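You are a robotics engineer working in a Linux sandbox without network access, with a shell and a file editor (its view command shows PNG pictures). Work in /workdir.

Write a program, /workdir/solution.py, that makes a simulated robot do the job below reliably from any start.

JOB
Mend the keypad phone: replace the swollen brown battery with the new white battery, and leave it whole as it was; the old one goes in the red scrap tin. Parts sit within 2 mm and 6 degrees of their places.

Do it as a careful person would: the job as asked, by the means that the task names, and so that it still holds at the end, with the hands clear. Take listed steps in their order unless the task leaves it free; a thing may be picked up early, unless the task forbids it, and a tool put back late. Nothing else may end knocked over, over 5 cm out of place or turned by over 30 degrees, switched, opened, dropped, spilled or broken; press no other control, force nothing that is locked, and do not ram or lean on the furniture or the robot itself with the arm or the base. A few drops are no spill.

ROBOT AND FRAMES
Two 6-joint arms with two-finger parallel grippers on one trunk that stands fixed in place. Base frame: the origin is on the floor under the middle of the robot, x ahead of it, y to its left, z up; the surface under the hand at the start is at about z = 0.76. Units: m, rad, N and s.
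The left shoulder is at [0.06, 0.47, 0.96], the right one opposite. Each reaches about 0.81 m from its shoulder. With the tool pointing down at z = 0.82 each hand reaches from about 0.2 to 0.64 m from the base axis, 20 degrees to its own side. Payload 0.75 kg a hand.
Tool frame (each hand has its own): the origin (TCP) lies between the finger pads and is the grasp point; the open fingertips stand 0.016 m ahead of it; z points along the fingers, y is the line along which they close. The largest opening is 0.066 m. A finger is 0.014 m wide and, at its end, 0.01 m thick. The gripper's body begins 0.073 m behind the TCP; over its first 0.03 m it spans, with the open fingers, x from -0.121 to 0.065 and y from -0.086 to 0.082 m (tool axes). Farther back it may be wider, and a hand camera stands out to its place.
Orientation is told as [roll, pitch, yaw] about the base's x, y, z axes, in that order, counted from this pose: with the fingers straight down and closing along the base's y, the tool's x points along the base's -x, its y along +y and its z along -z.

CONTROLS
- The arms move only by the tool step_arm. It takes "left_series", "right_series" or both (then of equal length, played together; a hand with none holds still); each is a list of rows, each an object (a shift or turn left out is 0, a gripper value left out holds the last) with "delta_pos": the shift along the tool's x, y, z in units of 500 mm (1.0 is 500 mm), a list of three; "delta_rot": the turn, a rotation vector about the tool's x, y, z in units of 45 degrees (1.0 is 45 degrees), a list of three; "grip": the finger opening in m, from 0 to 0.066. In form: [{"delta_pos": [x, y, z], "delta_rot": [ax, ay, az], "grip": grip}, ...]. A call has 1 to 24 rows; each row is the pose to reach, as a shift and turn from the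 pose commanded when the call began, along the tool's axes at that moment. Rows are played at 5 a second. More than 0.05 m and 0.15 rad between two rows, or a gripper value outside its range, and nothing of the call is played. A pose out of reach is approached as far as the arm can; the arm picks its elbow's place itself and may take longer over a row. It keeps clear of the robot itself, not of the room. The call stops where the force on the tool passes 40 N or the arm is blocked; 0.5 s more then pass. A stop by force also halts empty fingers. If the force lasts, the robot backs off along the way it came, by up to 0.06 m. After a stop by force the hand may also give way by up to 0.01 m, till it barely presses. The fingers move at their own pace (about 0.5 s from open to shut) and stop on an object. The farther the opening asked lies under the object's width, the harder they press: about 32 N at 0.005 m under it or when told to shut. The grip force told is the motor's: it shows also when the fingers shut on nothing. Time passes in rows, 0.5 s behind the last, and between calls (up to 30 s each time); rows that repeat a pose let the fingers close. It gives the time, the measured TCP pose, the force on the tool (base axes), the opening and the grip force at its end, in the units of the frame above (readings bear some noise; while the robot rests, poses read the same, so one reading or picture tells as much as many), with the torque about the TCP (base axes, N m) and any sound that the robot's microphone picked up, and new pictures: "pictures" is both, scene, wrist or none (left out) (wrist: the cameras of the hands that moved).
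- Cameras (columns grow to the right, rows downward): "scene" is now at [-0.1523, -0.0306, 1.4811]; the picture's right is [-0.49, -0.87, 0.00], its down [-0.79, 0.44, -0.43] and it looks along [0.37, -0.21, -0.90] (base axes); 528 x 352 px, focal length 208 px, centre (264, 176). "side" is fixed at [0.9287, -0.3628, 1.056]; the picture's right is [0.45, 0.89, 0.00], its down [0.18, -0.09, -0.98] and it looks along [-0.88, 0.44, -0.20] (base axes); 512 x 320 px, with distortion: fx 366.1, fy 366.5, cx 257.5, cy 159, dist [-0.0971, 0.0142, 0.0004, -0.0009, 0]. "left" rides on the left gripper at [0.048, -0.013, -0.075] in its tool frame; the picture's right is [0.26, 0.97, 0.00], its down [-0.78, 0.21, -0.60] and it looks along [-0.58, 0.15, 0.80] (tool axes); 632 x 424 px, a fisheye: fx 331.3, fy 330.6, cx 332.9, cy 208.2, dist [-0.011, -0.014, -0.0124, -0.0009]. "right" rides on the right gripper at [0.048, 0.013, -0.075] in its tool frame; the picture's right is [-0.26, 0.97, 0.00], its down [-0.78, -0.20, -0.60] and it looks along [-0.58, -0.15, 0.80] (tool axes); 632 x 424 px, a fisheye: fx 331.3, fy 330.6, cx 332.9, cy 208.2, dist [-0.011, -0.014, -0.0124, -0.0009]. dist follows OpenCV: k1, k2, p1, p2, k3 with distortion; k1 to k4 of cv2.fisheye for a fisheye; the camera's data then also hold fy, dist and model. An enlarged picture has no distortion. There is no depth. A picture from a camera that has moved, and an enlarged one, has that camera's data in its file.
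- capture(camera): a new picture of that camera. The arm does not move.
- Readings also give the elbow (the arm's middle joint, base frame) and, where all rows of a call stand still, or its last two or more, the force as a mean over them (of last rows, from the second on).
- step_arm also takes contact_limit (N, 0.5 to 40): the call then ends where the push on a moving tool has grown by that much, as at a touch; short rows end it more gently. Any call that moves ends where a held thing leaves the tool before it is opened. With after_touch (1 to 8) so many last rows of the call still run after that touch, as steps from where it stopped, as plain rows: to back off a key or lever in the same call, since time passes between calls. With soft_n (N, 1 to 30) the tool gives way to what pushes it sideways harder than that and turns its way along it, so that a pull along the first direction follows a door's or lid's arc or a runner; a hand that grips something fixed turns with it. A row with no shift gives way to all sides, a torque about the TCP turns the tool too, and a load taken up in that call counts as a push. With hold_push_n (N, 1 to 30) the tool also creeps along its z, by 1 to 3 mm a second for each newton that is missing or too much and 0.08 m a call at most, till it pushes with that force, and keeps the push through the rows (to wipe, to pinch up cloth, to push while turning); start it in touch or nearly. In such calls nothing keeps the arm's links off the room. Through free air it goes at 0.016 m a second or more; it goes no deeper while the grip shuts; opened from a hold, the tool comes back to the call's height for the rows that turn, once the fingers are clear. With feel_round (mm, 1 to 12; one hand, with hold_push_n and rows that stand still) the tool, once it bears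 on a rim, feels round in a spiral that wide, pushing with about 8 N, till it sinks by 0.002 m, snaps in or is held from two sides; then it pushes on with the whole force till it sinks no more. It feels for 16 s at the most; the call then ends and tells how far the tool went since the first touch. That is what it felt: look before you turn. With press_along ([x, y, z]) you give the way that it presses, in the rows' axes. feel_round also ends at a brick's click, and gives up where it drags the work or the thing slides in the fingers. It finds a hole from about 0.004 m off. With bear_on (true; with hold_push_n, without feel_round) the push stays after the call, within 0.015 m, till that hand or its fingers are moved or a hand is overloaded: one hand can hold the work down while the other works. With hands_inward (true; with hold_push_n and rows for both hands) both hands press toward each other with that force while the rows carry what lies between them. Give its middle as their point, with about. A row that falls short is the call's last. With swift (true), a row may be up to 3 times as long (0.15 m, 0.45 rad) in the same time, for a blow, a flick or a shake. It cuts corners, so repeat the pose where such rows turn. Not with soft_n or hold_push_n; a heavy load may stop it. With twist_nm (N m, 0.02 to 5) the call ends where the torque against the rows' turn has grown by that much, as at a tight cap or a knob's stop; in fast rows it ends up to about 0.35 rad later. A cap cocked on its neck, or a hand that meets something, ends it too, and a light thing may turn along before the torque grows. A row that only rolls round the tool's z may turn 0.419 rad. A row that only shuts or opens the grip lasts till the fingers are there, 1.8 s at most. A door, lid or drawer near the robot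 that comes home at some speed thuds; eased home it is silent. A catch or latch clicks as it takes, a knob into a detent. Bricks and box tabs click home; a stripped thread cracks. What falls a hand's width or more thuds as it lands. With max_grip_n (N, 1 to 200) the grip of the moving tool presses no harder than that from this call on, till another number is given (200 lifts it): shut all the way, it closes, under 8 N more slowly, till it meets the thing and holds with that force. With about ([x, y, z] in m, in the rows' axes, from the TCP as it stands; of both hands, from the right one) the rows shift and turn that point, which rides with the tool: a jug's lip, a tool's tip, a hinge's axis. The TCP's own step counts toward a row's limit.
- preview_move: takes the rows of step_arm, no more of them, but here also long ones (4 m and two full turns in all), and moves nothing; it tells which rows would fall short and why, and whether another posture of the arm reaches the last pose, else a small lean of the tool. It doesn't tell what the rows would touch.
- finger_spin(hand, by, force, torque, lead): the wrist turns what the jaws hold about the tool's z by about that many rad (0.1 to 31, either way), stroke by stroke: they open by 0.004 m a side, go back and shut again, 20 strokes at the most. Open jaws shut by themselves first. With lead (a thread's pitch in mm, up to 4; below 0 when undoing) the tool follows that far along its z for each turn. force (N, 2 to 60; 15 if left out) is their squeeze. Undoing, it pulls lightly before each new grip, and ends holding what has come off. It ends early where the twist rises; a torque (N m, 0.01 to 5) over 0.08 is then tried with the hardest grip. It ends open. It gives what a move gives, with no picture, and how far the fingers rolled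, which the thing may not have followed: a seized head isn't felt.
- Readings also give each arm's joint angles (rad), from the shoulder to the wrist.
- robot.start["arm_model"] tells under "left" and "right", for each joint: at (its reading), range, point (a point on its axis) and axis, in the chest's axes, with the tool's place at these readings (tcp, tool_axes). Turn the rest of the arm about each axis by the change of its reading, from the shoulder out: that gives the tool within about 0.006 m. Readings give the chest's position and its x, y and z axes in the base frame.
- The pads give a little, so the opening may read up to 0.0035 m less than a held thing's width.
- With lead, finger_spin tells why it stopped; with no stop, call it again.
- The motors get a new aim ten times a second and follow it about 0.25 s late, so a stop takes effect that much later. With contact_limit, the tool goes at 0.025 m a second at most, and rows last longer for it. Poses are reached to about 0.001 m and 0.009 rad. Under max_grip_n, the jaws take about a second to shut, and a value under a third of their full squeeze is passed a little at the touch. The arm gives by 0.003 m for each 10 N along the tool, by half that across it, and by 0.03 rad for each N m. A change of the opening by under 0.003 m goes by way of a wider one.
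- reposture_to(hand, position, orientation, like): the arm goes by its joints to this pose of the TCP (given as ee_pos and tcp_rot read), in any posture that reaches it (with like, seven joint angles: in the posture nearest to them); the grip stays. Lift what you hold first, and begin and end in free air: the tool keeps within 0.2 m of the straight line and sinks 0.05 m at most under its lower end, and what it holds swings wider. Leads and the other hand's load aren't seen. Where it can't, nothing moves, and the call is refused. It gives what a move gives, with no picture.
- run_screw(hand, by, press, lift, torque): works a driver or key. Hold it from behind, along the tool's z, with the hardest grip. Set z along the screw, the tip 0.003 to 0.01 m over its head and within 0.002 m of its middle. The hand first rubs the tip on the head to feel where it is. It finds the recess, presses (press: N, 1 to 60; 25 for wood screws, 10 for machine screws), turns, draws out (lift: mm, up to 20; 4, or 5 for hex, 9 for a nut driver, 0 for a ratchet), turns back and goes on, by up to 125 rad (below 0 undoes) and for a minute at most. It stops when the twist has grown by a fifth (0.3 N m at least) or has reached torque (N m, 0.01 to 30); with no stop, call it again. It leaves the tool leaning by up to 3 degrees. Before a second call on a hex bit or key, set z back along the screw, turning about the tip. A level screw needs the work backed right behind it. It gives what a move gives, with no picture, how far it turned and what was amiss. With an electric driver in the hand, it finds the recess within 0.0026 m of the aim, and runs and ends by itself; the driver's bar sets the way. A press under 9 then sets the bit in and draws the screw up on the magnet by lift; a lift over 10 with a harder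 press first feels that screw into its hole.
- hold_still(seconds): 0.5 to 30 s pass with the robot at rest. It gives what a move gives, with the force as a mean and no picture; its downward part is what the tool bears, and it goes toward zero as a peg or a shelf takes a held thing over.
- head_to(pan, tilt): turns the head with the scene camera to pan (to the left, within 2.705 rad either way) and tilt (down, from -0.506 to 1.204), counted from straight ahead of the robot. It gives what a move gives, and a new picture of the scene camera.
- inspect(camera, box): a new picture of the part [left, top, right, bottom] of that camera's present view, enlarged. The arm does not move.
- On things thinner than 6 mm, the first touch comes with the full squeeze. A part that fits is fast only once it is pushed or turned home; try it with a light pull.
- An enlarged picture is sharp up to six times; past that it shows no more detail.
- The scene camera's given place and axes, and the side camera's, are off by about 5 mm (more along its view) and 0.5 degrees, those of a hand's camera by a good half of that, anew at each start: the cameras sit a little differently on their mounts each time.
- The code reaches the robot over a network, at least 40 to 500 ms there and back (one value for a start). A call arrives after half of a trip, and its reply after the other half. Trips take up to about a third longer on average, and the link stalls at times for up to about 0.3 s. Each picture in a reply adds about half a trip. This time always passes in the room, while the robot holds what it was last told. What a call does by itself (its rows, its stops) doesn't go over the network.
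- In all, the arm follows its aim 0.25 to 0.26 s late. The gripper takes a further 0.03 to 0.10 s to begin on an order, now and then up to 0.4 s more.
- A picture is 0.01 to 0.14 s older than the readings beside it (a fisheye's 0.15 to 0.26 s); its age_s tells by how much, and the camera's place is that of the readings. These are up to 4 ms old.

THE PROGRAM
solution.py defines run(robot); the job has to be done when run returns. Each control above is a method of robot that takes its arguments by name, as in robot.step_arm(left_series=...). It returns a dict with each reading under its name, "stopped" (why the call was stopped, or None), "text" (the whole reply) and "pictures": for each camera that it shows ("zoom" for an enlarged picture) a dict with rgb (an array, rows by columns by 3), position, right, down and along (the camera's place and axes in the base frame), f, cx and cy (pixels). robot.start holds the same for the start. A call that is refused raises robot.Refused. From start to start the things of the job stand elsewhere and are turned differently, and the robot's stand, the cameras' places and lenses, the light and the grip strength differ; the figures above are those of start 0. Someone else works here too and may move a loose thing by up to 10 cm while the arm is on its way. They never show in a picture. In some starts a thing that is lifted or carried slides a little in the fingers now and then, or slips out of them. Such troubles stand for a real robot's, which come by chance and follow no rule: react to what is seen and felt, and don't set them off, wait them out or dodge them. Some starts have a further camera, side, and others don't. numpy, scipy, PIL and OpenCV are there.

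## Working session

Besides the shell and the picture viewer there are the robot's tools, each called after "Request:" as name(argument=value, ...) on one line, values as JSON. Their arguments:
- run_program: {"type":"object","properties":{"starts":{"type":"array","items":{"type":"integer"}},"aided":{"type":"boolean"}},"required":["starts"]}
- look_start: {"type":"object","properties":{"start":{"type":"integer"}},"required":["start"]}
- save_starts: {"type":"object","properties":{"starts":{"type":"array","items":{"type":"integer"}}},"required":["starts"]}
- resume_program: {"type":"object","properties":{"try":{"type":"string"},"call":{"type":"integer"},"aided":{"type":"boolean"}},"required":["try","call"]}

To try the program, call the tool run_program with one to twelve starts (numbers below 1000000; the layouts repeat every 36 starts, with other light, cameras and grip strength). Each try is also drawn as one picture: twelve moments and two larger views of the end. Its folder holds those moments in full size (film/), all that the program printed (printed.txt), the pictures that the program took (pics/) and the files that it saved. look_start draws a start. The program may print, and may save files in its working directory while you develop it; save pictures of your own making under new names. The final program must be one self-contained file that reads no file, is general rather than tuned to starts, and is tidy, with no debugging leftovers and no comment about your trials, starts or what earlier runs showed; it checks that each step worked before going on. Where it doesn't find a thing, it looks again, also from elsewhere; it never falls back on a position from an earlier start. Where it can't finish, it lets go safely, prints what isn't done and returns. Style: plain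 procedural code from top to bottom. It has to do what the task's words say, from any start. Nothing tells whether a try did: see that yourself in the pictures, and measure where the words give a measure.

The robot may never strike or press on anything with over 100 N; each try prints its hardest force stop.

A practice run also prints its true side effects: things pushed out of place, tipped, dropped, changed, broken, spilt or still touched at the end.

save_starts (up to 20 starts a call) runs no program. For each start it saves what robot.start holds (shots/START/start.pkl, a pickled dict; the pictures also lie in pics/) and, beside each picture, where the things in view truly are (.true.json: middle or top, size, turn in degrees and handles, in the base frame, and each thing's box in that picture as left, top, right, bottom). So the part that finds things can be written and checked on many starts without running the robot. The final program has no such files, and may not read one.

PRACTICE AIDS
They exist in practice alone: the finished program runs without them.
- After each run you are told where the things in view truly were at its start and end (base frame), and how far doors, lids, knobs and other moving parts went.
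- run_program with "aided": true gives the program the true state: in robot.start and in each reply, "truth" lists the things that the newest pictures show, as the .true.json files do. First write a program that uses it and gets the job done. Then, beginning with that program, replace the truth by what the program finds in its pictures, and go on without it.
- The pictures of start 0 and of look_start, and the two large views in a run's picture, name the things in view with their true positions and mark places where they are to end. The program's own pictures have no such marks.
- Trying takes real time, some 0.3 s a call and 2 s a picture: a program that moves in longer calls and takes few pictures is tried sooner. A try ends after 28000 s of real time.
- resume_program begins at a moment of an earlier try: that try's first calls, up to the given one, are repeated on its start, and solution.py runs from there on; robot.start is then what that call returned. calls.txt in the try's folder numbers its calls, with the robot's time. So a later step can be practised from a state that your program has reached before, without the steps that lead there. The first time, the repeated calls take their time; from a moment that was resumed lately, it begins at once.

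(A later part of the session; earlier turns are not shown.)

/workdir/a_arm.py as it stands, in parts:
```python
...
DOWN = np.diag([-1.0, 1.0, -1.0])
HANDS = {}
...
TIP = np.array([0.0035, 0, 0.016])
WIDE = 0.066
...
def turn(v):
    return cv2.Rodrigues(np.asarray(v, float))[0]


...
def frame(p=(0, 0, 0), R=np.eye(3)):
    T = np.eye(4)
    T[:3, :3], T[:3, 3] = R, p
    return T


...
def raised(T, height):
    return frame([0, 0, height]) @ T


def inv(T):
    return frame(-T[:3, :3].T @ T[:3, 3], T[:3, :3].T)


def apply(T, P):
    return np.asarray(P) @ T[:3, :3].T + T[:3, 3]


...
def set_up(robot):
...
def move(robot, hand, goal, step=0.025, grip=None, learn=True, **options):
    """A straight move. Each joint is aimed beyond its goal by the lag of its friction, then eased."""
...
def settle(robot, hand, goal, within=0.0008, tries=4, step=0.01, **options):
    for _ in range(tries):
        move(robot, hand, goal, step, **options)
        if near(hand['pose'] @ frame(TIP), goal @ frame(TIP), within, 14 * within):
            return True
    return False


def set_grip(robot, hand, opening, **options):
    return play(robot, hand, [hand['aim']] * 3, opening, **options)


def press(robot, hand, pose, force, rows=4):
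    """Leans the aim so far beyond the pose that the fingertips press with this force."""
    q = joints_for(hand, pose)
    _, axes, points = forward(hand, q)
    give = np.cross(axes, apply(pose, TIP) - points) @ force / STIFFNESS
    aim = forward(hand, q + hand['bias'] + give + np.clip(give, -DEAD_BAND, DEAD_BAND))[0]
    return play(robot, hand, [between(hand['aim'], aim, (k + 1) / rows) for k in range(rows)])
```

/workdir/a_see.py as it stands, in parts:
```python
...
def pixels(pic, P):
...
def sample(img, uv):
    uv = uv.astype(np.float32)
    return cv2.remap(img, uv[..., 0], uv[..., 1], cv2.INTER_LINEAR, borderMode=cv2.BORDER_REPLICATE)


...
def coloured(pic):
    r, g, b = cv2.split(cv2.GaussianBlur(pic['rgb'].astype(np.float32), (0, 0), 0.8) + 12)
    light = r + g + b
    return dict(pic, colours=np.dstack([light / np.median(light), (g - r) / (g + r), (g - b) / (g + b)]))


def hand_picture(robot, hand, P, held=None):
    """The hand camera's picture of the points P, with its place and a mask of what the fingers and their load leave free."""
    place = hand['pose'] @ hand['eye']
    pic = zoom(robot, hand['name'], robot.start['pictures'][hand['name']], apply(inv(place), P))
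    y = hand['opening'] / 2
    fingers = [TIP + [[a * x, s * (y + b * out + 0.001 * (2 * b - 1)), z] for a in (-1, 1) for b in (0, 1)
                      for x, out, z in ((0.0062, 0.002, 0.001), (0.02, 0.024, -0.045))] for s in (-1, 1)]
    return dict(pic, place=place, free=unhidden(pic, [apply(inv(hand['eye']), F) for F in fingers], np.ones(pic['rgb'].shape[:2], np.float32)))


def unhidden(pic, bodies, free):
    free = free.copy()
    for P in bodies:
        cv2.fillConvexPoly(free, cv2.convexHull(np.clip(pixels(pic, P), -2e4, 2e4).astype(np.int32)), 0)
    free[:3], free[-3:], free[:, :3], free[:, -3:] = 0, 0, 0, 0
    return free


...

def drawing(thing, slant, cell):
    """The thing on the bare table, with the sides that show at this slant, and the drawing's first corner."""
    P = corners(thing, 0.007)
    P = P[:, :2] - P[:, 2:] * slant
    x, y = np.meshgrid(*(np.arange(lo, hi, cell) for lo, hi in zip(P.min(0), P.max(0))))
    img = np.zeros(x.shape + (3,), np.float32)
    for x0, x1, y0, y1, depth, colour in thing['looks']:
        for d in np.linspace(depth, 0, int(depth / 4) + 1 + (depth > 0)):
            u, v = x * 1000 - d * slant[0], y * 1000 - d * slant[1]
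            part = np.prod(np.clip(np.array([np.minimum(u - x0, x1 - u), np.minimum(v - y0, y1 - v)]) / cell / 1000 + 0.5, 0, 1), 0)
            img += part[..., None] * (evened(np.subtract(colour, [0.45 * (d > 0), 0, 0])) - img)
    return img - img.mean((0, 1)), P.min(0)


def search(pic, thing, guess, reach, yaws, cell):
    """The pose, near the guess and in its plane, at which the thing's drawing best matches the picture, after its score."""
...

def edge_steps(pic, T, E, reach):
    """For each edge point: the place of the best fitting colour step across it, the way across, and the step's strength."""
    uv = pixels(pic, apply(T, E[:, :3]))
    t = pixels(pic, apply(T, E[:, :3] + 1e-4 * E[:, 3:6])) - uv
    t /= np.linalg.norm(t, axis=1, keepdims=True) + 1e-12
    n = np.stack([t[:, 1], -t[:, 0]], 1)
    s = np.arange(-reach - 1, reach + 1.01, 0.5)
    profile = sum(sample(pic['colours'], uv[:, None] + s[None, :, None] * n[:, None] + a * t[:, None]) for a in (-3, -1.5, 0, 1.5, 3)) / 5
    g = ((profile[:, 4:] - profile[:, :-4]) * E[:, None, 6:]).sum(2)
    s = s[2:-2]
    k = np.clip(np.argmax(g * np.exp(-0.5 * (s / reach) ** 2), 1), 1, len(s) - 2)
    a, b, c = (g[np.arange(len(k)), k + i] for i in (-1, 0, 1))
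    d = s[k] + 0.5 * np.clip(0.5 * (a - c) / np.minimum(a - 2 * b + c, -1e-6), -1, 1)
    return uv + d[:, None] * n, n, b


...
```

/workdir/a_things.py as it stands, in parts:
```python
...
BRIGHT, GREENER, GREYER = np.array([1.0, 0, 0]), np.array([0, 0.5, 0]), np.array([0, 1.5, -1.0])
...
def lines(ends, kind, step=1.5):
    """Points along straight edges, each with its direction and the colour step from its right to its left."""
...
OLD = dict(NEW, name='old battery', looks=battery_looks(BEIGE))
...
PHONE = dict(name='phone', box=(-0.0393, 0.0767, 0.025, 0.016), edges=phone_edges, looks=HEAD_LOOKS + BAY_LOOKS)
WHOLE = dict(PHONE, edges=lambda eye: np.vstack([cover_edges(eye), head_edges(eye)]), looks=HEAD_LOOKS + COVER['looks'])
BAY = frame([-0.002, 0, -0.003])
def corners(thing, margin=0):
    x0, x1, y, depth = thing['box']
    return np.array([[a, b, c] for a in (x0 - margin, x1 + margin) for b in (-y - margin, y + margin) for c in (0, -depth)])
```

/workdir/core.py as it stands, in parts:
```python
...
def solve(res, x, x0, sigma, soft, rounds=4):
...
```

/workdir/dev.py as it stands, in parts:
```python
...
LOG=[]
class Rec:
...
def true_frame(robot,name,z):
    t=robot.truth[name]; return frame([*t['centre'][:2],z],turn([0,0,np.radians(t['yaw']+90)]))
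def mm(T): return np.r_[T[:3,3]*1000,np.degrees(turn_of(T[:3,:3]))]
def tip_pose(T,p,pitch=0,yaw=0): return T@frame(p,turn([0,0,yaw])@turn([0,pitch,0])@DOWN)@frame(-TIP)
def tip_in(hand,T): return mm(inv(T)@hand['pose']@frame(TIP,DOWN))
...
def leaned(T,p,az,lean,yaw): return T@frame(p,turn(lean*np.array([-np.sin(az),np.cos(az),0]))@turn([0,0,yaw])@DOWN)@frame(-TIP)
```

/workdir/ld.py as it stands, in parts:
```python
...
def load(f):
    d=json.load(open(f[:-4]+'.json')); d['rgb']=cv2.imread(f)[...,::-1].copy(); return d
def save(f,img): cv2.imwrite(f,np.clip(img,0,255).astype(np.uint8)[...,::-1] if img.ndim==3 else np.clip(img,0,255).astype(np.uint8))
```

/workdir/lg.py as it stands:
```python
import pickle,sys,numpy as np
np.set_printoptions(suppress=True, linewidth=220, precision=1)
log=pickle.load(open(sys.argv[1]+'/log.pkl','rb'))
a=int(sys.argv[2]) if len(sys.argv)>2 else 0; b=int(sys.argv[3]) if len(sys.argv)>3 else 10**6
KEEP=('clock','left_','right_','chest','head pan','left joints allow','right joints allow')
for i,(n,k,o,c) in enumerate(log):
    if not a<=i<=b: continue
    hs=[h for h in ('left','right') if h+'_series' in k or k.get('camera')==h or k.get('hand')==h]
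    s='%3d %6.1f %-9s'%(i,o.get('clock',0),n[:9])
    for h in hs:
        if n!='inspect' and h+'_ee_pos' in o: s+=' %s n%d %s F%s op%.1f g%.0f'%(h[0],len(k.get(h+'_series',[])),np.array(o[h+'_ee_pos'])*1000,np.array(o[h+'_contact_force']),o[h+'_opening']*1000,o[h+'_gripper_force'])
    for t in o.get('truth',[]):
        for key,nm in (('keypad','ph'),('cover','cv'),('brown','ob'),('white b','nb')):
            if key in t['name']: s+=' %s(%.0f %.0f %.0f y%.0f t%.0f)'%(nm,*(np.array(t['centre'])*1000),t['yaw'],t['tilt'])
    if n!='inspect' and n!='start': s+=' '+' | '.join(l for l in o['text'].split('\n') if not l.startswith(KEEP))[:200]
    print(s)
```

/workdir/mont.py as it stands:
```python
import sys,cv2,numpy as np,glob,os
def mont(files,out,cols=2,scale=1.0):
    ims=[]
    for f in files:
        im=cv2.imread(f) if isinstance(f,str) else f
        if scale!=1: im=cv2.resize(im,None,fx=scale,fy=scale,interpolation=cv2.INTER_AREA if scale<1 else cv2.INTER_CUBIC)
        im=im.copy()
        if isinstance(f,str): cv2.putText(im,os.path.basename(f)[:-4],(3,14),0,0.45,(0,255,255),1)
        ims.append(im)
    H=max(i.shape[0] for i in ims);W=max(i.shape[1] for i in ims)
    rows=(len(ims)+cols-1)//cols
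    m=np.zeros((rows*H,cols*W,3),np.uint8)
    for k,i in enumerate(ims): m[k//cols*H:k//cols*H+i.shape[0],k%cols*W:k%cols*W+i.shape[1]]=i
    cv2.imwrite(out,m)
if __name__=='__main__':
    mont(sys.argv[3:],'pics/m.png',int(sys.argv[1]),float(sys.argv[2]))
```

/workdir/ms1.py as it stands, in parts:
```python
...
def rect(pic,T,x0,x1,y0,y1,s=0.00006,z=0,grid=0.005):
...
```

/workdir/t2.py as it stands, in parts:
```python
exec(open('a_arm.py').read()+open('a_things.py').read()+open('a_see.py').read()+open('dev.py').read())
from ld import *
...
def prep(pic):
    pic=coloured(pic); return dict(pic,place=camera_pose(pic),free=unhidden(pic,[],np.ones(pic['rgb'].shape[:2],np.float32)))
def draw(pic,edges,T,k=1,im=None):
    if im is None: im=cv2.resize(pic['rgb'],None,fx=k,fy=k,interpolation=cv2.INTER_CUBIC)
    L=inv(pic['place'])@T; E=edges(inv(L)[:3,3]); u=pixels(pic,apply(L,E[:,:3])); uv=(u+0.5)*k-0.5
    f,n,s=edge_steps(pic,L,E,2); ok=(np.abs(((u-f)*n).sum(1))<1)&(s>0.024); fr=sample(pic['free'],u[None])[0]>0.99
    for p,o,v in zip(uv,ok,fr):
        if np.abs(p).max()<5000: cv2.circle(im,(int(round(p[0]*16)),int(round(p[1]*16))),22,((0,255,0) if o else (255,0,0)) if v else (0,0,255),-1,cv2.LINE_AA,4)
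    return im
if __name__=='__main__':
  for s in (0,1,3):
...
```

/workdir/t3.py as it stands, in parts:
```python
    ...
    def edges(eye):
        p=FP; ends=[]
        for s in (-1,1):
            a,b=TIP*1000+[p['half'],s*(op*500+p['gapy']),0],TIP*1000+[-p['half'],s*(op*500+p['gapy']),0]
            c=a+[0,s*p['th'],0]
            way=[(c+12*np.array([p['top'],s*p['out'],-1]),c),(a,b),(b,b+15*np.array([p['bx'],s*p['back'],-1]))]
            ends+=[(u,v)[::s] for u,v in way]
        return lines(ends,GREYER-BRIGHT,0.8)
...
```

View /workdir/pics/m.png

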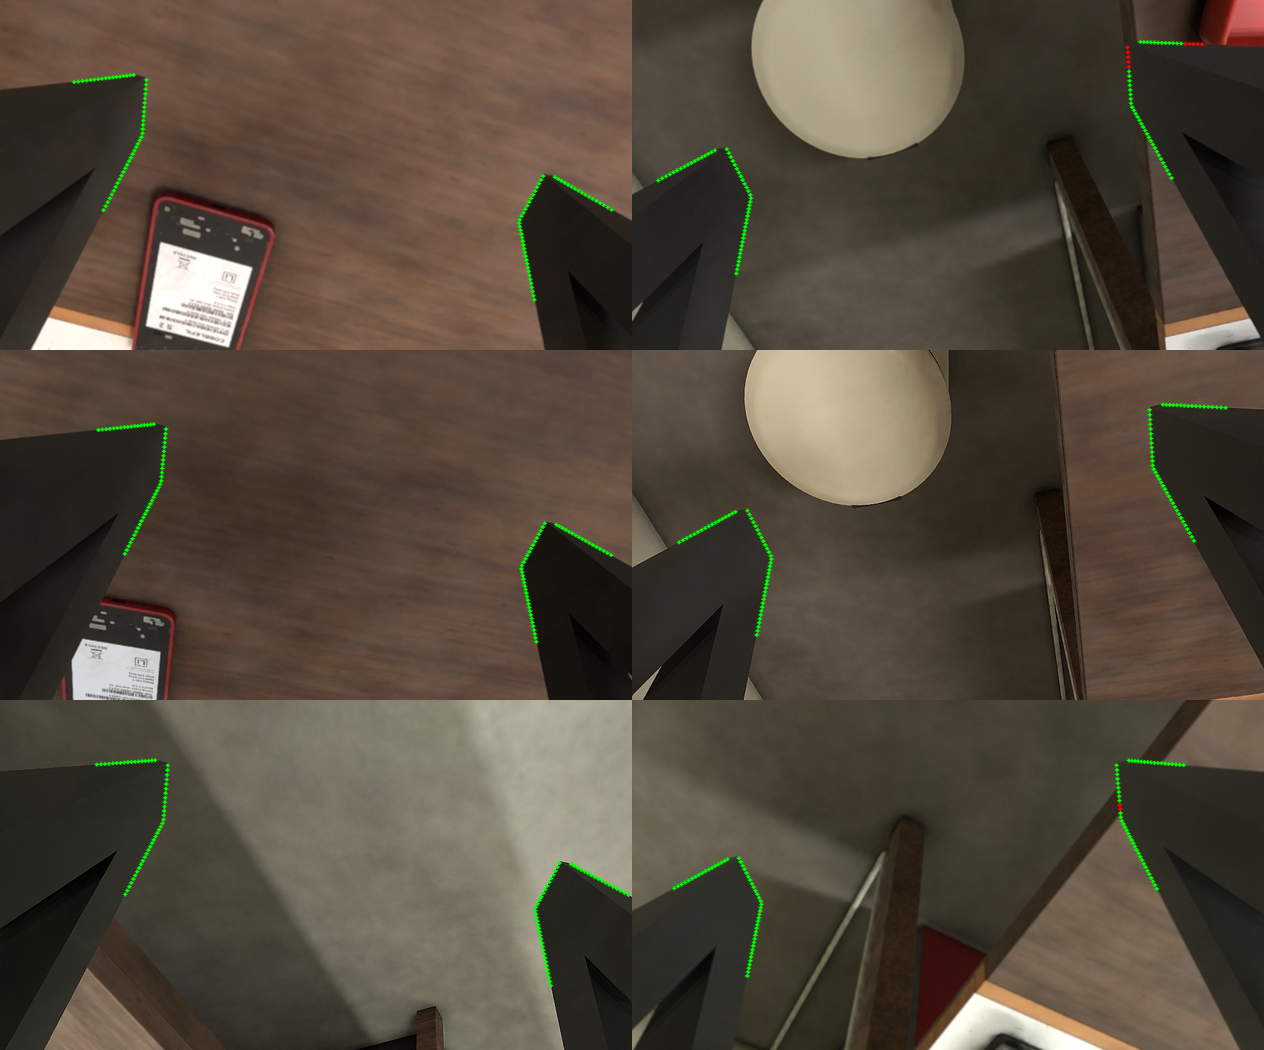

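```bash
cd /workdir && export OMP_NUM_THREADS=1 && python3 - <<'E'
s=open('a_see.py').read()
a=s.index('def edge_steps')
s=s[:a]+'''def across(pic, T, E):
    """The edge points in the picture, with the ways along and across their edges."""
    uv = pixels(pic, apply(T, E[:, :3]))
    t = pixels(pic, apply(T, E[:, :3] + 1e-4 * E[:, 3:6])) - uv
    t /= np.linalg.norm(t, axis=1, keepdims=True) + 1e-12
    return uv, t, t[:, ::-1] * [1, -1]


def edge_steps(pic, T, E, reach):
    """For each edge point: the place of the best fitting colour step across it, the way across, and the step's strength."""
    uv, t, n = across(pic, T, E)
    s = np.arange(-reach - 1, reach + 1.01, 0.5)
    profile = sum(sample(pic['colours'], uv[:, None] + s[None, :, None] * n[:, None] + a * t[:, None]) for a in (-3, -1.5, 0, 1.5, 3)) / 5
    g = ((profile[:, 4:] - profile[:, :-4]) * E[:, None, 6:]).sum(2)
    s = s[2:-2]
    k = np.clip(np.argmax(g * np.exp(-0.5 * (s / reach) ** 2), 1), 1, len(s) - 2)
    a, b, c = (g[np.arange(len(k)), k + i] for i in (-1, 0, 1))
    d = s[k] + 0.5 * np.clip(0.5 * (a - c) / np.minimum(a - 2 * b + c, -1e-6), -1, 1)
    return uv + d[:, None] * n, n, b


def best_shift(pic, edges, guess, reach, depth=0):
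    """The shift of the guess, in its own axes, that lays its edges best on the picture's."""
    T = inv(pic['place']) @ guess
    E = edges(inv(T)[:3, 3])
    steps = [np.arange(-round(r / 0.0006), round(r / 0.0006) + 1) * 0.0006 for r in (reach, reach, depth)]
    shifts = np.stack(np.meshgrid(*steps), -1).reshape(-1, 3)
    n = 3 * across(pic, T, E)[2]
    uv = pixels(pic, apply(T, E[None, :, :3] + shifts[:, None]))
    step = ((sample(pic['colours'], uv + n) - sample(pic['colours'], uv - n)) * E[:, 6:]).sum(2)
    return shifts[np.argmax((np.clip(step, -0.25, 0.25) * sample(pic['free'], uv)).sum(1))]


def fit(pic, edges, guess, doubt, shift=(0, 0, 0), reaches=(10, 6, 4, 3, 2)):
    """Refines a pose by the thing's edges, held near the guess by the doubt (m, rad). Also gives the share of edges that agree."""
    start, sigma = inv(pic['place']) @ guess, np.repeat(doubt, 3)
    x = np.r_[shift, 0, 0, 0] / sigma

    def posed(x):
        return start @ frame(x[:3] * sigma[:3], turn(x[3:] * sigma[3:]))

    for reach in reaches:
        E = edges(inv(posed(x))[:3, 3])
        E = E[sample(pic['free'], pixels(pic, apply(posed(x), E[None, :, :3])))[0] > 0.99]
        if len(E) < 12:
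            return guess, 0
        found, n, strength = edge_steps(pic, posed(x), E, reach)
        sure = np.clip(strength / 0.06, 0, 1)

        def misses(x):
            return ((pixels(pic, apply(posed(x), E[:, :3])) - found) * n).sum(1)

        for _ in range(4):
            r = misses(x)
            J = np.stack([(misses(x + 1e-3 * e) - r) / 1e-3 for e in np.eye(6)], 1)
            w = sure ** 2 / ((reach / 4) ** 2 + r ** 2) / 4
            x = x - np.linalg.solve(J.T @ (J * w[:, None]) + np.eye(6), J.T @ (w * r) + x)
    return pic['place'] @ posed(x), np.mean((np.abs(misses(x)) < 1) & (sure > 0.4))


def find_camera(robot, hand):
    """Finds where the hand's camera really sits, from its view of the open fingertips."""
    ends = []
    for s in (-1, 1):
        a, b = (TIP * 1000 + [x, s * (hand['opening'] * 500 - 0.1), 0] for x in (5, -5))
        c = a + [0, s * 1.7, 0]
        ends += [pair[::s] for pair in ((c + [2.4, s * 5.1, -12], c), (a, b), (b, b + [-5.4, s * 1.45, -15]))]
    E = lines(ends, GREYER - BRIGHT, 1.0)
    pic = hand_picture(robot, hand, apply(hand['pose'], E[:, :3] * [2, 1.25, 1]))
    pic['free'] = unhidden(pic, [])
    tool, share = fit(pic, lambda eye: E, hand['pose'], (0.003, 0.002), best_shift(pic, lambda eye: E, hand['pose'], 0.007, 0.007))
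    log('eye', hand['name'], mm(inv(hand['pose']) @ tool), share)
    if share > 0.7:
        hand['eye'], hand['sighted'] = inv(tool) @ pic['place'], True


def track(pic, thing, guess, doubt=(0.003, 0.03), reach=0.004):
    T, share = fit(pic, thing['edges'], guess, doubt, best_shift(pic, thing['edges'], guess, reach))
    seen(pic, thing, guess, T, share)
    return T, share


def look(robot, hand, thing, guess, **options):
    """The pose of a thing that is known to a few millimetres, and the share of its edges that agree."""
    return track(hand_picture(robot, hand, apply(guess, corners(thing, 0.008))), thing, guess, **options)


def look_for(robot, hand, thing, guess):
    """The pose of a thing that is only roughly known, and may lie aslant or the other way round; None if it is not there."""
    if not hand.get('sighted'):
        find_camera(robot, hand)
    pic = hand_picture(robot, hand, apply(guess, corners(thing, 0.025)))
    best = (guess, 0)
    for half in (0, np.pi):
        score, T = search(pic, thing, guess, 0.025, half + np.radians(np.arange(-12, 13, 3)), 0.001)
        for tilt in ((0, 0), (0.2, 0), (-0.2, 0), (0, 0.2), (0, -0.2)):
            if best[1] < 0.85 and score > 0.35:
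                start = T @ frame(R=turn([*tilt, 0]))
                best = max(best, fit(pic, thing['edges'], start, (0.01, 0.1), reaches=(30, 20, 12, 8, 5, 3, 2)), key=lambda b: b[1])
    seen(pic, thing, guess, *best)
    return best[0] if best[1] > 0.55 else None
'''
s=s.replace("""free=unhidden(pic, [apply(inv(hand['eye']), F) for F in fingers], np.ones(pic['rgb'].shape[:2], np.float32)))""","""free=unhidden(pic, [apply(inv(hand['eye']), F) for F in fingers]))""")
s=s.replace("""def unhidden(pic, bodies, free):
    free = free.copy()""","""def unhidden(pic, bodies):
    free = np.ones(pic['rgb'].shape[:2], np.float32)""")
s=s.replace("def hand_picture(robot, hand, P, held=None):","def hand_picture(robot, hand, P):")
open('a_see.py','w').write(s)
s=open('t2.py').read()
s=s.replace("unhidden(pic,[],np.ones(pic['rgb'].shape[:2],np.float32))","unhidden(pic,[])")
a=s.index('def draw'); b=s.index("if __name__")
d=s[a:b]; s=s[:a]+s[b:]
open('t2.py','w').write(s)
open('dev.py','a').write(d+'''
def log(*a): print(*[round(v,3) if isinstance(v,(float,np.floating)) else v for v in a])
SEEN=[]
def seen(pic,thing,guess,T,share):
    n=len(SEEN); SEEN.append(dict(pic={k:v for k,v in pic.items() if k not in('colours','free')},free=pic['free']>0.5,name=thing['name'],guess=guess,T=T,share=share,call=len(LOG)-1))
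    log('   seen',n,'call',len(LOG)-1,thing['name'],float(share),'d',mm(inv(guess)@T))
    cv2.imwrite('seen%03d.jpg'%n,draw(pic,thing['edges'],T)[...,::-1],[1,88])
def dump():
    pickle.dump(LOG,open('log.pkl','wb')); pickle.dump(SEEN,open('seen.pkl','wb'))
''')
E
cat > e21.py <<'E'
def grasp(T,pitch,depth,flip=0,x=0):
    return tip_pose(T,[x,0,-depth+0.005*abs(np.sin(pitch))],pitch,flip)
def run(robot):
    robot=Rec(robot); set_up(robot)
    try: go(robot)
    finally: dump()
def go(robot):
    L,R=HANDS['left'],HANDS['right']
    for h in HANDS.values():
        move(robot,h,frame([0.30,0.36*h['side'],0.98],DOWN),0.04,learn=False); find_camera(robot,h)
    C=true_frame(robot,'teal battery cover',0.776)
    az,lean,yaw=np.radians([70,40,45])
    move(robot,L,leaned(C,[0.06,0.01,0.06],az,lean,yaw))
    CL=look_for(robot,L,WHOLE,C)
    settle(robot,L,leaned(CL,[0.060,0.003,0.015],az,lean,yaw),tries=2)
    CL,good=look(robot,L,WHOLE,CL)
    move(robot,L,leaned(CL,[0.060,0.003,0.012],az,lean,yaw),step=0.01,grip=0.0)
    h=R; pitch=-0.4
    move(robot,h,tip_pose(C,[-0.06,-0.03,0.08],pitch))
    move(robot,h,tip_pose(C,[-0.02,0,0.05],pitch))
    C=look_for(robot,h,WHOLE,C)
    for z in (0.02,0.01,0):
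        settle(robot,h,raised(grasp(C,pitch,0.0065),z),tries=3,grip=0.06)
        C,good=look(robot,h,WHOLE,C); print('tip',tip_in(h,C))
    r=set_grip(robot,h,0.04,max_grip_n=20); print(r['right_opening'],r['right_gripper_force'])
    PL=leaned(CL,[0.060,0.003,0.004],az,lean,yaw)
    move(robot,L,PL,step=0.004,learn=False)
    press(robot,L,PL,[0,0,-5],4)
    move(robot,R,raised(R['pose'],0.02),step=0.002)
    move(robot,L,raised(L['pose'],0.04),step=0.01)
    move(robot,L,frame([0.30,0.36,0.98],DOWN),0.04,WIDE,learn=False)
    move(robot,R,frame([-0.105,0.02,0])@R['pose'],0.02)
    move(robot,R,raised(R['pose'],-0.029),0.005)
    set_grip(robot,R,0.066)
    move(robot,R,raised(R['pose'],0.05),0.02)
    pitch=-0.25
    B=C@BAY
    move(robot,h,tip_pose(B,[0,0,0.04],pitch))
    B=look_for(robot,h,OLD,B)
    for z in (0.018,0.008,0):
        settle(robot,h,raised(grasp(B,pitch,0.0043),z),tries=3,grip=0.043)
        B,good=look(robot,h,OLD,B); print('tip',tip_in(h,B))
        look(robot,h,PHONE,B@inv(BAY))
    r=set_grip(robot,h,0.02,max_grip_n=15); print(r['right_opening'],r['right_gripper_force'])
    B,good=look(robot,h,OLD,B); print('tip',tip_in(h,B)); H=inv(h['pose'])@B
    move(robot,R,raised(R['pose'],0.015),step=0.003)
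    B2,good=look(robot,h,OLD,h['pose']@H); print('tip',tip_in(h,B2))
    move(robot,R,raised(R['pose'],0.025),step=0.01)
    T=true_frame(robot,'red scrap tin',0.772)
    move(robot,R,grasp(raised(T,0.04),pitch,0.0043))
    move(robot,R,grasp(T,pitch,0.0043),0.01)
    set_grip(robot,R,0.045)
    move(robot,R,raised(R['pose'],0.06),0.02,0.045)
    P=B@inv(BAY)
    for p,pitch,yaw in (([0,0,0.04],-0.25,0),([0,0,0.01],0,0),([0.03,0,0.02],0.15,0),([0,0,0.01],-0.5,0),([0,0,0.02],0.0,np.pi/2),([0.02,0.03,0.02],-0.4,np.pi/2),([0.02,0,0.03],0.3,np.pi*0.75),([-0.03,0,0.02],0.3,np.pi),([0,0,0.03],0.3,-np.pi/2*0.8)):
        move(robot,R,raised(R['pose'],0.02),grip=WIDE)
        move(robot,R,tip_pose(P,np.array(p)+[0,0,0.015],pitch,yaw))
        settle(robot,R,tip_pose(P,p,pitch,yaw),tries=1)
        Q=look_for(robot,R,PHONE,P)
        if Q is not None: look(robot,R,PHONE,Q)
    move(robot,R,raised(R['pose'],0.05))
E
cat a_arm.py a_things.py a_see.py dev.py e21.py > solution.py; python3 -c "import solution"
```

```text
(no output)
```

Request:
run_program(starts=[11], aided=true)

```text
start 11: the program ran to its end; ended at 196 s after 102 calls; force stops 0; side effects: none; picture: runs/022_start11/film.png
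truly, at the start (base frame, m): black keypad phone middle [0.407, -0.015, 0.768], turned -91.0 degrees; new white battery middle [0.422, 0.146, 0.765], turned 54.0 degrees; teal battery cover middle [0.388, -0.015, 0.772], turned -91.0 degrees; tin top [0.349, -0.126, 0.764], turned -112.0 degrees; red scrap tin middle [0.349, -0.126, 0.774], turned -112.0 degrees; battery rest middle [0.448, 0.098, 0.766], turned -66.0 degrees; power bank button middle [0.664, -0.095, 0.779], slid to -0.0 (shut 0.0, open 0.002); cordless soldering iron middle [0.742, -0.165, 0.786], turned 0.0 degrees; charging board middle [0.6, 0.04, 0.763], turned -86.0 degrees; soldering iron rest middle [0.724, -0.165, 0.774], turned 0.0 degrees
truly, at the end (base frame, m): black keypad phone middle [0.407, -0.02, 0.768], turned -97.0 degrees; new white battery middle [0.422, 0.146, 0.765], turned 54.0 degrees; teal battery cover middle [0.291, 0.001, 0.764], turned -96.0 degrees; swollen brown battery middle [0.342, -0.122, 0.767], turned 74.0 degrees; tin top [0.349, -0.126, 0.764], turned -112.0 degrees; red scrap tin middle [0.349, -0.126, 0.774], turned -112.0 degrees; battery rest middle [0.448, 0.098, 0.766], turned -66.0 degrees; charging board middle [0.6, 0.04, 0.763], turned -86.0 degrees; power bank button middle [0.664, -0.095, 0.779], slid to -0.0 (shut 0.0, open 0.002); soldering iron power button middle [0.675, -0.165, 0.796], slid to -0.0 (shut 0.0, open 0.002); red opened phone middle [0.585, 0.37, 0.764], turned -90.0 degrees; charger power button middle [0.727, 0.018, 0.785], slid to -0.0 (shut 0.0, open 0.002); cordless soldering iron middle [0.742, -0.165, 0.786], turned 0.0 degrees; wireless power bank middle [0.745, -0.07, 0.769], turned -90.0 degrees; soldering iron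 rest middle [0.724, -0.165, 0.774], turned 0.0 degrees; battery charger middle [0.775, 0.05, 0.774], turned -90.0 degrees
truly, parts that move: power bank button slides from 0 (shut) to 2 (open) mm: -0 at the start, -0 to -0 on the way, -0 at the end; charger lid turns from 0 (shut) to 105 (open) degrees: -0 at the start, -0 to -0 on the way, -0 at the end; hot plate dial turns from -50 (shut) to 50 (open) degrees: -50 at the start, -50 to -50 on the way, -50 at the end; soldering iron power button slides from 0 (shut) to 2 (open) mm: -0 at the start, -0 to -0 on the way, -0 at the end; charger power button slides from 0 (shut) to 2 (open) mm: -0 at the start, -0 to -0 on the way, -0 at the end
eye left [ 0.53 -0.94 -0.15  0.09 -0.   -0.2 ] 1.0
eye right [ 1.97  3.17 -3.    0.04 -0.02 -0.1 ] 1.0
   seen 0 call 6 phone 0.882 d [-4.54 11.26 -5.74  2.95  2.96 -5.13]
   seen 1 call 9 phone 0.855 d [ 2.74 -2.09  1.78  0.28 -0.53  0.25]
   seen 2 call 13 phone 0.869 d [ -1.83  -5.09  -3.83   3.38   3.89 -10.11]
   seen 3 call 17 phone 0.721 d [ 2.02  0.24  2.16 -0.09 -0.72 -0.18]
tip [ -3.67   1.01  12.97   0.32 -22.21   0.3 ]
   seen 4 call 21 phone 0.76 d [-0.75 -0.09  0.05  0.09 -0.35 -0.07]
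tip [  0.5    0.95   6.26  -0.03 -22.7    0.11]
   seen 5 call 24 phone 0.75 d [ 0.86 -0.64 -0.14  0.24 -0.22  0.1 ]
tip [ -1.11   1.29  -4.53  -0.13 -22.75   0.11]
0.0495 17.7
   call 27 step_arm heard: pop
   seen 6 call 36 old battery 0.75 d [-10.83   4.93   1.56   0.31   0.97 179.75]
   seen 7 call 41 old battery 0.471 d [ 0.23 -1.81  3.3   0.74  3.55  0.15]
tip [ -0.17   0.22  11.81  -0.93 -17.79   0.04]
   seen 8 call 42 phone 0.237 d [-4.3  -0.1   0.26 -1.45 -0.94 -0.63]
   seen 9 call 46 old battery 0.412 d [ 0.27  0.55 -0.99 -1.32  0.19 -0.58]
tip [ -1.11  -2.39   5.68   1.28 -14.42   0.57]
   seen 10 call 47 phone 0.237 d [-4.1  -0.14  0.21 -0.33 -1.09 -0.01]
   seen 11 call 51 old battery 0.419 d [-1.17  0.11  0.11 -0.39 -0.2  -0.62]
tip [  0.56  -0.51  -0.58   0.09 -14.04   0.29]
   seen 12 call 52 phone 0.214 d [-4.32 -0.23  0.35  0.79 -0.31  0.37]
0.033 15.6
   seen 13 call 54 old battery 0.545 d [ 1.44  0.58 -0.06  0.21 -0.03 -0.28]
tip [  0.65   0.31  -0.18   0.22 -14.06   0.73]
   seen 14 call 56 old battery 0.464 d [-0.01 -0.04  0.01  0.19  0.15 -0.08]
tip [  0.67   0.35  -0.19   0.05 -14.2    0.84]
   seen 15 call 67 phone 0.0 d [0. 0. 0. 0. 0. 0.]
   seen 16 call 71 phone 0.0 d [0. 0. 0. 0. 0. 0.]
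   seen 17 call 75 phone 0.0 d [0. 0. 0. 0. 0. 0.]
   seen 18 call 79 phone 0.0 d [0. 0. 0. 0. 0. 0.]
   seen 19 call 84 phone 0.0 d [0. 0. 0. 0. 0. 0.]
   seen 20 call 88 phone 0.0 d [0. 0. 0. 0. 0. 0.]
   seen 21 call 92 phone 0.0 d [0. 0. 0. 0. 0. 0.]
   seen 22 call 96 phone 0.883 d [ -13.58   -2.22    3.03    7.49    3.11 -178.67]
   seen 23 call 97 phone 0.876 d [-0.11 -0.27 -0.63 -0.12 -0.02 -0.02]
   seen 24 call 101 phone 0.0 d [0. 0. 0. 0. 0. 0.]
```

```bash
cd /workdir && python3 mont.py 3 0.8 runs/022_start11/seen{000,002,005,006,009,013,016,022,023}.jpg; python3 lg.py runs/022_start11 24 66 | grep -v inspect | cut -c1-190
```

```text
 25   43.7 step_arm  r n3 [385.2 -20.  786.1] F[-3.1 -6.4 -0.8] op49.5 g18 ph(410 -19 768 y-96 t0) nb(422 146 765 y54 t5) cv(392 -17 772 y-96 t0) 
 26   45.6 step_arm  l n6 [455.1   0.1 788.6] F[-0.5  1.   1.8] op0.1 g24 ph(410 -19 768 y-96 t1) nb(422 146 765 y54 t5) cv(392 -17 772 y-96 t1) 
 27   47.1 step_arm  l n4 [455.1   0.5 788.7] F[-4.   3.9 11.1] op0.1 g24 ph(410 -19 768 y-96 t0) nb(422 146 765 y54 t5) cv(392 -17 772 y-96 t1) heard: pop
 28   50.7 step_arm  r n14 [384.6 -22.  801.5] F[-2.1 -4.4 -1. ] op49.5 g18 ph(410 -19 768 y-96 t0) nb(422 146 765 y54 t5) cv(392 -18 788 y-96 t1) 
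 29   53.2 step_arm  l n9 [453.7   0.6 826.7] F[-5.6  4.1 -1.6] op0.1 g24 ph(408 -18 768 y-96 t0) nb(422 146 765 y54 t5) cv(392 -18 789 y-96 t1) 
 30   57.0 step_arm  l n15 [296.7 358.9 982.8] F[-1.6  0.3 -2.6] op65.8 g0 ph(408 -18 768 y-96 t0) nb(422 146 765 y54 t5) cv(392 -17 789 y-96 t1) 
 31   59.5 step_arm  r n9 [282.   -3.4 800.1] F[ 0.7  2.9 -2. ] op49.5 g18 ph(408 -18 768 y-96 t0) nb(422 146 765 y54 t5) cv(289 0 787 y-96 t0) 
 32   62.1 step_arm  r n9 [283.8  -3.2 776.6] F[ 0.  -2.2  3.2] op49.5 g18 ph(408 -18 768 y-96 t0) nb(422 146 765 y54 t5) cv(291 1 764 y-96 t0) 
 33   63.6 step_arm  r n3 [283.6  -2.  777. ] F[-0.6 -0.6  1.4] op66.1 g0 ph(408 -18 768 y-96 t0) nb(422 146 765 y54 t5) cv(291 1 764 y-96 t0) 
 34   65.6 step_arm  r n6 [280.9  -3.4 821.1] F[ 1.6  4.  -1.9] op66.1 g0 ph(408 -18 768 y-96 t0) nb(422 146 765 y54 t5) cv(291 1 764 y-96 t0) 
 35   67.9 step_arm  r n8 [386.2 -22.9 827.9] F[-1.2 -1.3 -1.1] op66.1 g0 ph(408 -18 768 y-96 t0) nb(422 146 765 y54 t5) cv(291 1 764 y-96 t0) 
 37   74.8 step_arm  r n24 [381.2 -16.5 814.1] F[ -8.3 -11.    1.1] op43.2 g0 ph(408 -18 768 y-96 t0) nb(422 146 765 y54 t5) cv(291 1 764 y-96 t0) ob(388 -16 770 y-96 t0) 
 38   80.0 step_arm  r n22 [377.8 -13.1 805.9] F[ 4.3  4.7 -0.2] op43.2 g0 ph(408 -18 768 y-96 t0) nb(422 146 765 y54 t5) cv(291 1 764 y-96 t0) ob(388 -16 770 y-96 t0) 
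 39   81.5 step_arm  r n4 [377.5 -13.5 805.8] F[-3.9 -4.  -0.3] op43.2 g0 ph(408 -18 768 y-96 t0) nb(422 146 765 y54 t5) cv(291 1 764 y-96 t0) ob(388 -16 770 y-96 t0) 
 40   83.0 step_arm  r n4 [378.3 -13.9 804. ] F[ 0.3 -1.2  0.2] op43.2 g0 ph(408 -18 768 y-96 t0) nb(422 146 765 y54 t5) cv(291 1 764 y-96 t0) ob(388 -16 770 y-96 t0) 
 43   85.5 step_arm  r n4 [376.1 -13.9 792.6] F[ 4.6  5.8 -1.1] op43.2 g0 ph(408 -18 768 y-96 t0) nb(422 146 765 y54 t5) cv(291 1 764 y-96 t0) ob(388 -16 770 y-96 t0) 
 44   87.0 step_arm  r n4 [378.7 -11.3 798.9] F[ 3.1  4.2 -0.8] op43.2 g0 ph(408 -18 768 y-96 t0) nb(422 146 765 y54 t5) cv(291 1 764 y-96 t0) ob(388 -16 770 y-96 t0) 
 45   88.6 step_arm  r n4 [378.9 -12.  797.7] F[ 4.6  6.3 -0.6] op43.2 g0 ph(408 -18 768 y-96 t0) nb(422 146 765 y54 t5) cv(291 1 764 y-96 t0) ob(388 -16 770 y-96 t0) 
 48   91.0 step_arm  r n4 [377.  -13.6 790.5] F[-6.2 -7.8  0. ] op43.1 g0 ph(409 -17 768 y-96 t0) nb(422 146 765 y54 t5) cv(291 1 764 y-96 t0) ob(388 -15 770 y-96 t0) 
 49   92.5 step_arm  r n4 [377.  -13.4 790.2] F[4.5 4.2 3.8] op42.6 g0 ph(409 -17 768 y-96 t0) nb(422 146 765 y54 t5) cv(291 1 764 y-96 t0) ob(388 -15 770 y-96 t0) 
 50   94.1 step_arm  r n4 [376.2 -13.8 791. ] F[1.9 3.1 1.7] op42.9 g0 ph(408 -18 768 y-96 t0) nb(422 146 765 y54 t5) cv(291 1 764 y-96 t0) ob(388 -16 770 y-96 t0) 
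 53   97.0 step_arm  r n3 [376.1 -14.8 792.2] F[3.4 3.3 0.9] op33.0 g16 ph(408 -18 768 y-97 t0) nb(422 146 765 y54 t5) cv(291 1 764 y-96 t0) ob(387 -16 770 y-97 t0) 
 55   99.9 step_arm  r n9 [374.8 -16.6 804.2] F[ 3.3  3.8 -1.5] op33.0 g16 ph(407 -20 768 y-97 t0) nb(422 146 765 y54 t5) cv(291 1 764 y-96 t0) ob(386 -19 782 y-97 t0) 
 57  102.4 step_arm  r n6 [374.2 -18.4 828.3] F[-1.7 -1.3 -1. ] op33.0 g16 ph(407 -20 768 y-97 t0) nb(422 146 765 y54 t5) cv(291 1 764 y-96 t0) ob(385 -20 807 y-97 t0) 
 58  107.9 step_arm  r n24 [ 353.9 -102.1  825.9] F[ 5.5  9.  -2.9] op33.0 g16 ph(407 -20 768 y-97 t0) nb(422 146 765 y54 t5) cv(291 1 764 y-96 t0) ob(348 -108 810 y115 t10) 
 59  110.7 step_arm  r n10 [ 348.1 -125.6  826.2] F[ 2.   4.2 -0.7] op33.0 g16 ph(407 -20 768 y-97 t0) nb(422 146 765 y54 t5) cv(291 1 764 y-96 t0) ob(342 -121 810 y74 t6) 
 60  113.1 step_arm  r n8 [ 347.5 -128.9  786.7] F[-2.5 -3.8 -0.8] op33.0 g16 ph(407 -20 768 y-97 t0) nb(422 146 765 y54 t5) cv(291 1 764 y-96 t0) ob(342 -122 770 y74 t6) 
 61  114.7 step_arm  r n3 [ 347.7 -128.7  787. ] F[-2.2 -2.  -1.6] op44.9 g0 ph(407 -20 768 y-97 t0) nb(422 146 765 y54 t5) cv(291 1 764 y-96 t0) ob(342 -122 767 y74 t0) 
 62  116.8 step_arm  r n7 [ 349.  -128.6  848.2] F[-0.5 -0.6 -2.2] op44.9 g0 ph(407 -20 768 y-97 t0) nb(422 146 765 y54 t5) cv(291 1 764 y-96 t0) ob(342 -122 767 y74 t0) 
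 63  118.4 step_arm  r n4 [ 348.2 -126.6  868.6] F[-3.1 -3.7 -2.3] op66.0 g0 ph(407 -20 768 y-97 t0) nb(422 146 765 y54 t5) cv(291 1 764 y-96 t0) ob(342 -122 767 y74 t0) 
 64  124.0 step_arm  r n24 [368.6 -42.2 854.4] F[-6.2 -6.   1.6] op66.0 g0 ph(407 -20 768 y-97 t0) nb(422 146 765 y54 t5) cv(291 1 764 y-96 t0) ob(342 -122 767 y74 t0) 
 65  126.7 step_arm  r n10 [374.5 -16.7 849.7] F[-6.  -7.2 -2.1] op66.0 g0 ph(407 -20 768 y-97 t0) nb(422 146 765 y54 t5) cv(291 1 764 y-96 t0) ob(342 -122 767 y74 t0) 
 66  128.4 step_arm  r n5 [373.9 -17.4 834. ] F[-4.6 -5.3 -1.9] op66.0 g0 ph(407 -20 768 y-97 t0) nb(422 146 765 y54 t5) cv(291 1 764 y-96 t0) ob(342 -122 767 y74 t0) 
```

View /workdir/pics/m.png

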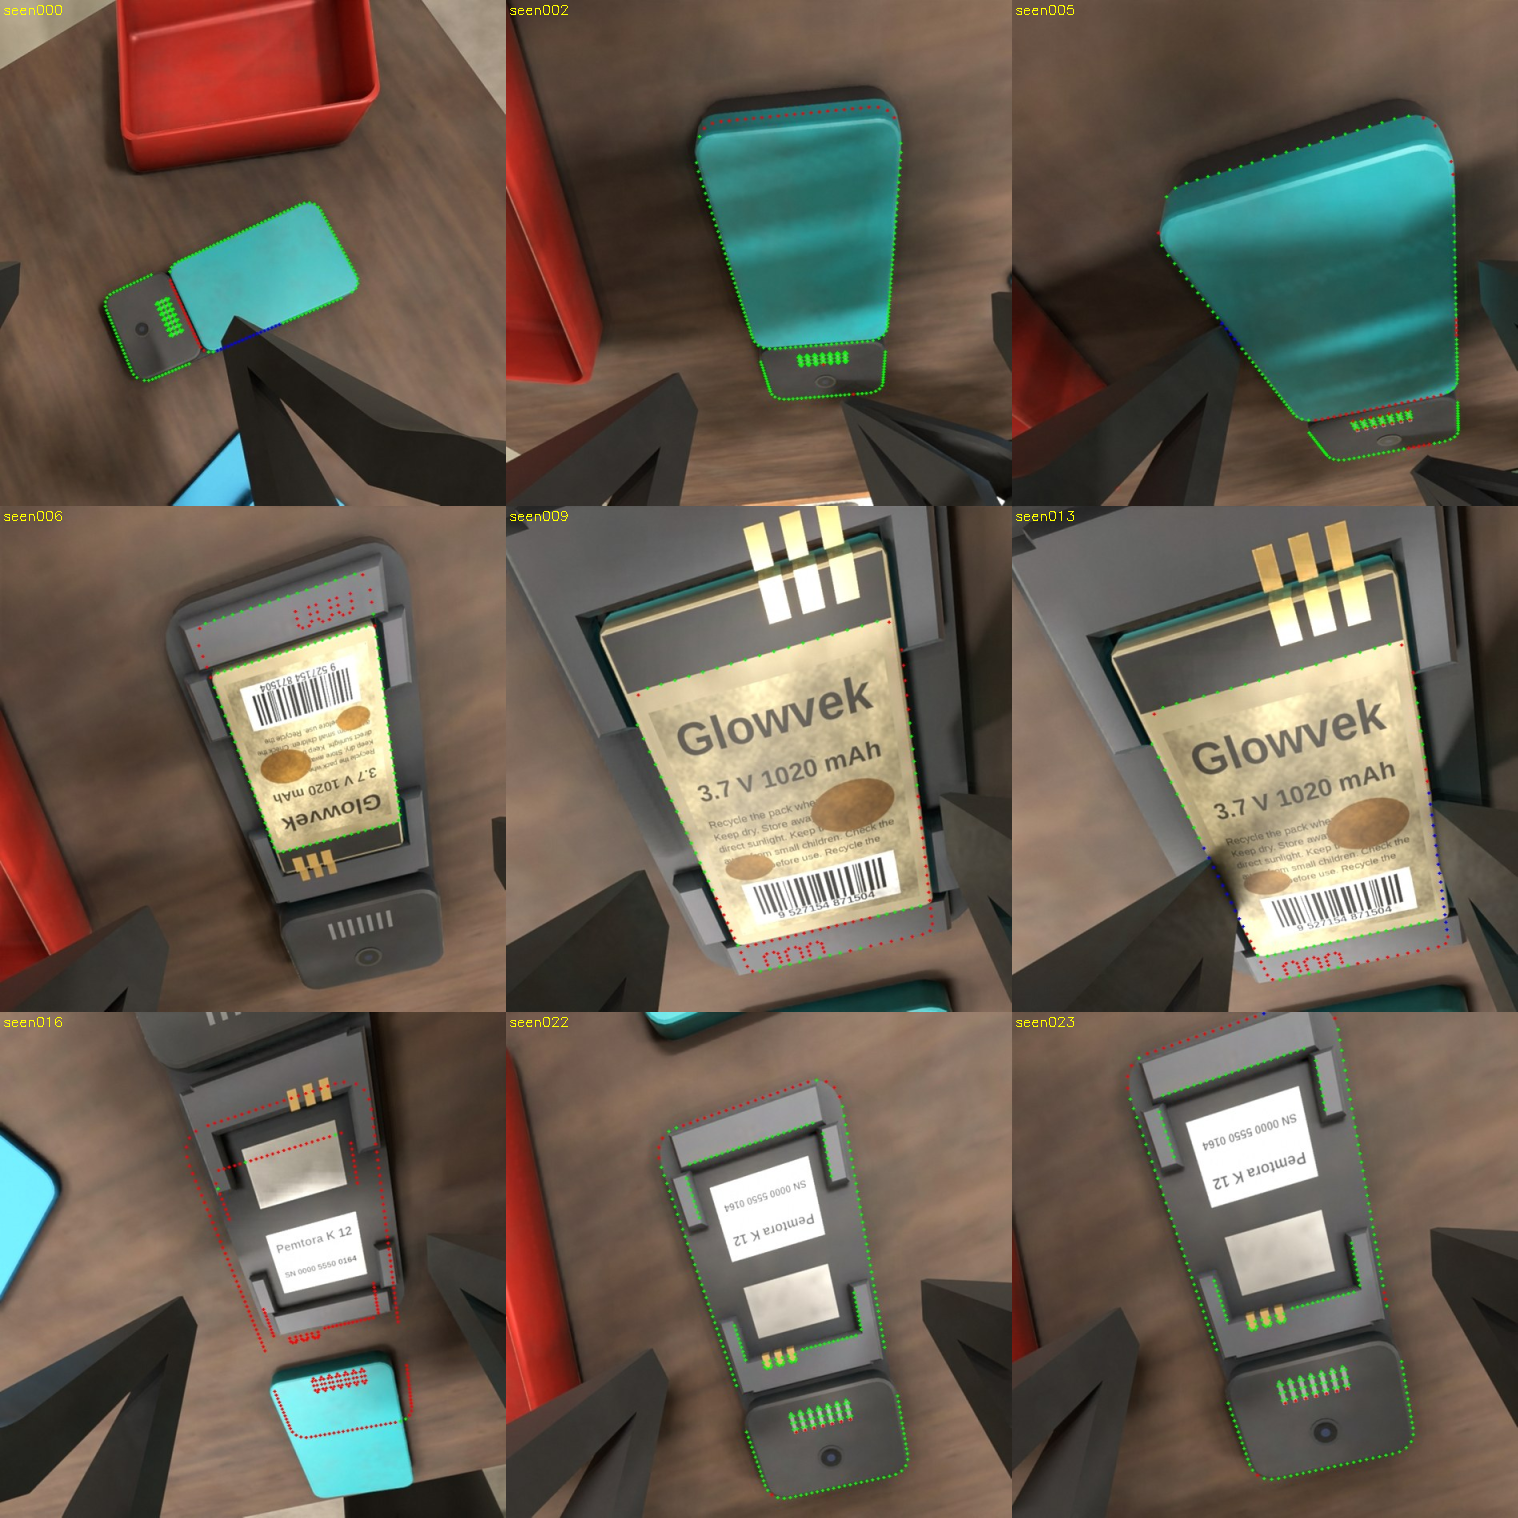

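```bash
cd /workdir && export OMP_NUM_THREADS=1 && python3 lg.py runs/022_start11 5 12 | grep -v inspect | cut -c1-150; cat > t4.py <<'E'
from t2 import *
from ms1 import rect
def getseen(run):
    S=pickle.load(open(f'runs/{run}/seen.pkl','rb'))
    for s in S: s['pic']=dict(coloured(s['pic']),free=s['free'].astype(np.float32))
    return S
if __name__=='__main__':
    S=getseen('022_start11'); s=S[22]; T=inv(s['pic']['place'])@s['T']; print(inv(T)[:3,3])
    save('pics/m.png',np.vstack([rect(s['pic'],T,-0.044,0.084,-0.029,0.029,0.00008,z) for z in (-0.008,-0.003)]))
E
python3 t4.py
```

```text
  5   12.7 step_arm  l n20 [453.2   4.8 847.2] F[-0.1 -0.6 -0.1] op65.9 g0 ph(407 -15 768 y-91 t0) nb(422 146 765 y54 t5) cv(388 -15 772 y-91 t0) 
  7   16.2 step_arm  l n9 [450.2   0.9 792.3] F[0.1 0.3 0.5] op65.9 g0 ph(407 -15 768 y-91 t0) nb(422 146 765 y54 t5) cv(388 -15 772 y-91 t0) 
  8   17.7 step_arm  l n4 [451.6   2.1 790.3] F[ 5.4 -2.9 -0.7] op65.9 g0 ph(407 -15 768 y-91 t0) nb(422 146 765 y54 t5) cv(388 -15 772 y-91 t0) 
 10   19.8 step_arm  l n4 [455.5  -1.  793.5] F[-0.8  0.   1.1] op0.1 g24 ph(410 -20 768 y-96 t0) nb(422 146 765 y54 t5) cv(391 -18 772 y-96 t0) 
 11   24.0 step_arm  r n17 [326.1 -44.8 871.6] F[-2.5 -4.7 -1.6] op66.1 g0 ph(410 -20 768 y-96 t0) nb(422 146 765 y54 t5) cv(391 -18 772 y-96 t0) 
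 12   25.9 step_arm  r n6 [364.4 -14.9 842.5] F[ 1.3  2.6 -0.2] op66.1 g0 ph(410 -20 768 y-96 t0) nb(422 146 765 y54 t5) cv(391 -18 772 y-96 t0) 
[-0.01  0.    0.12]
```

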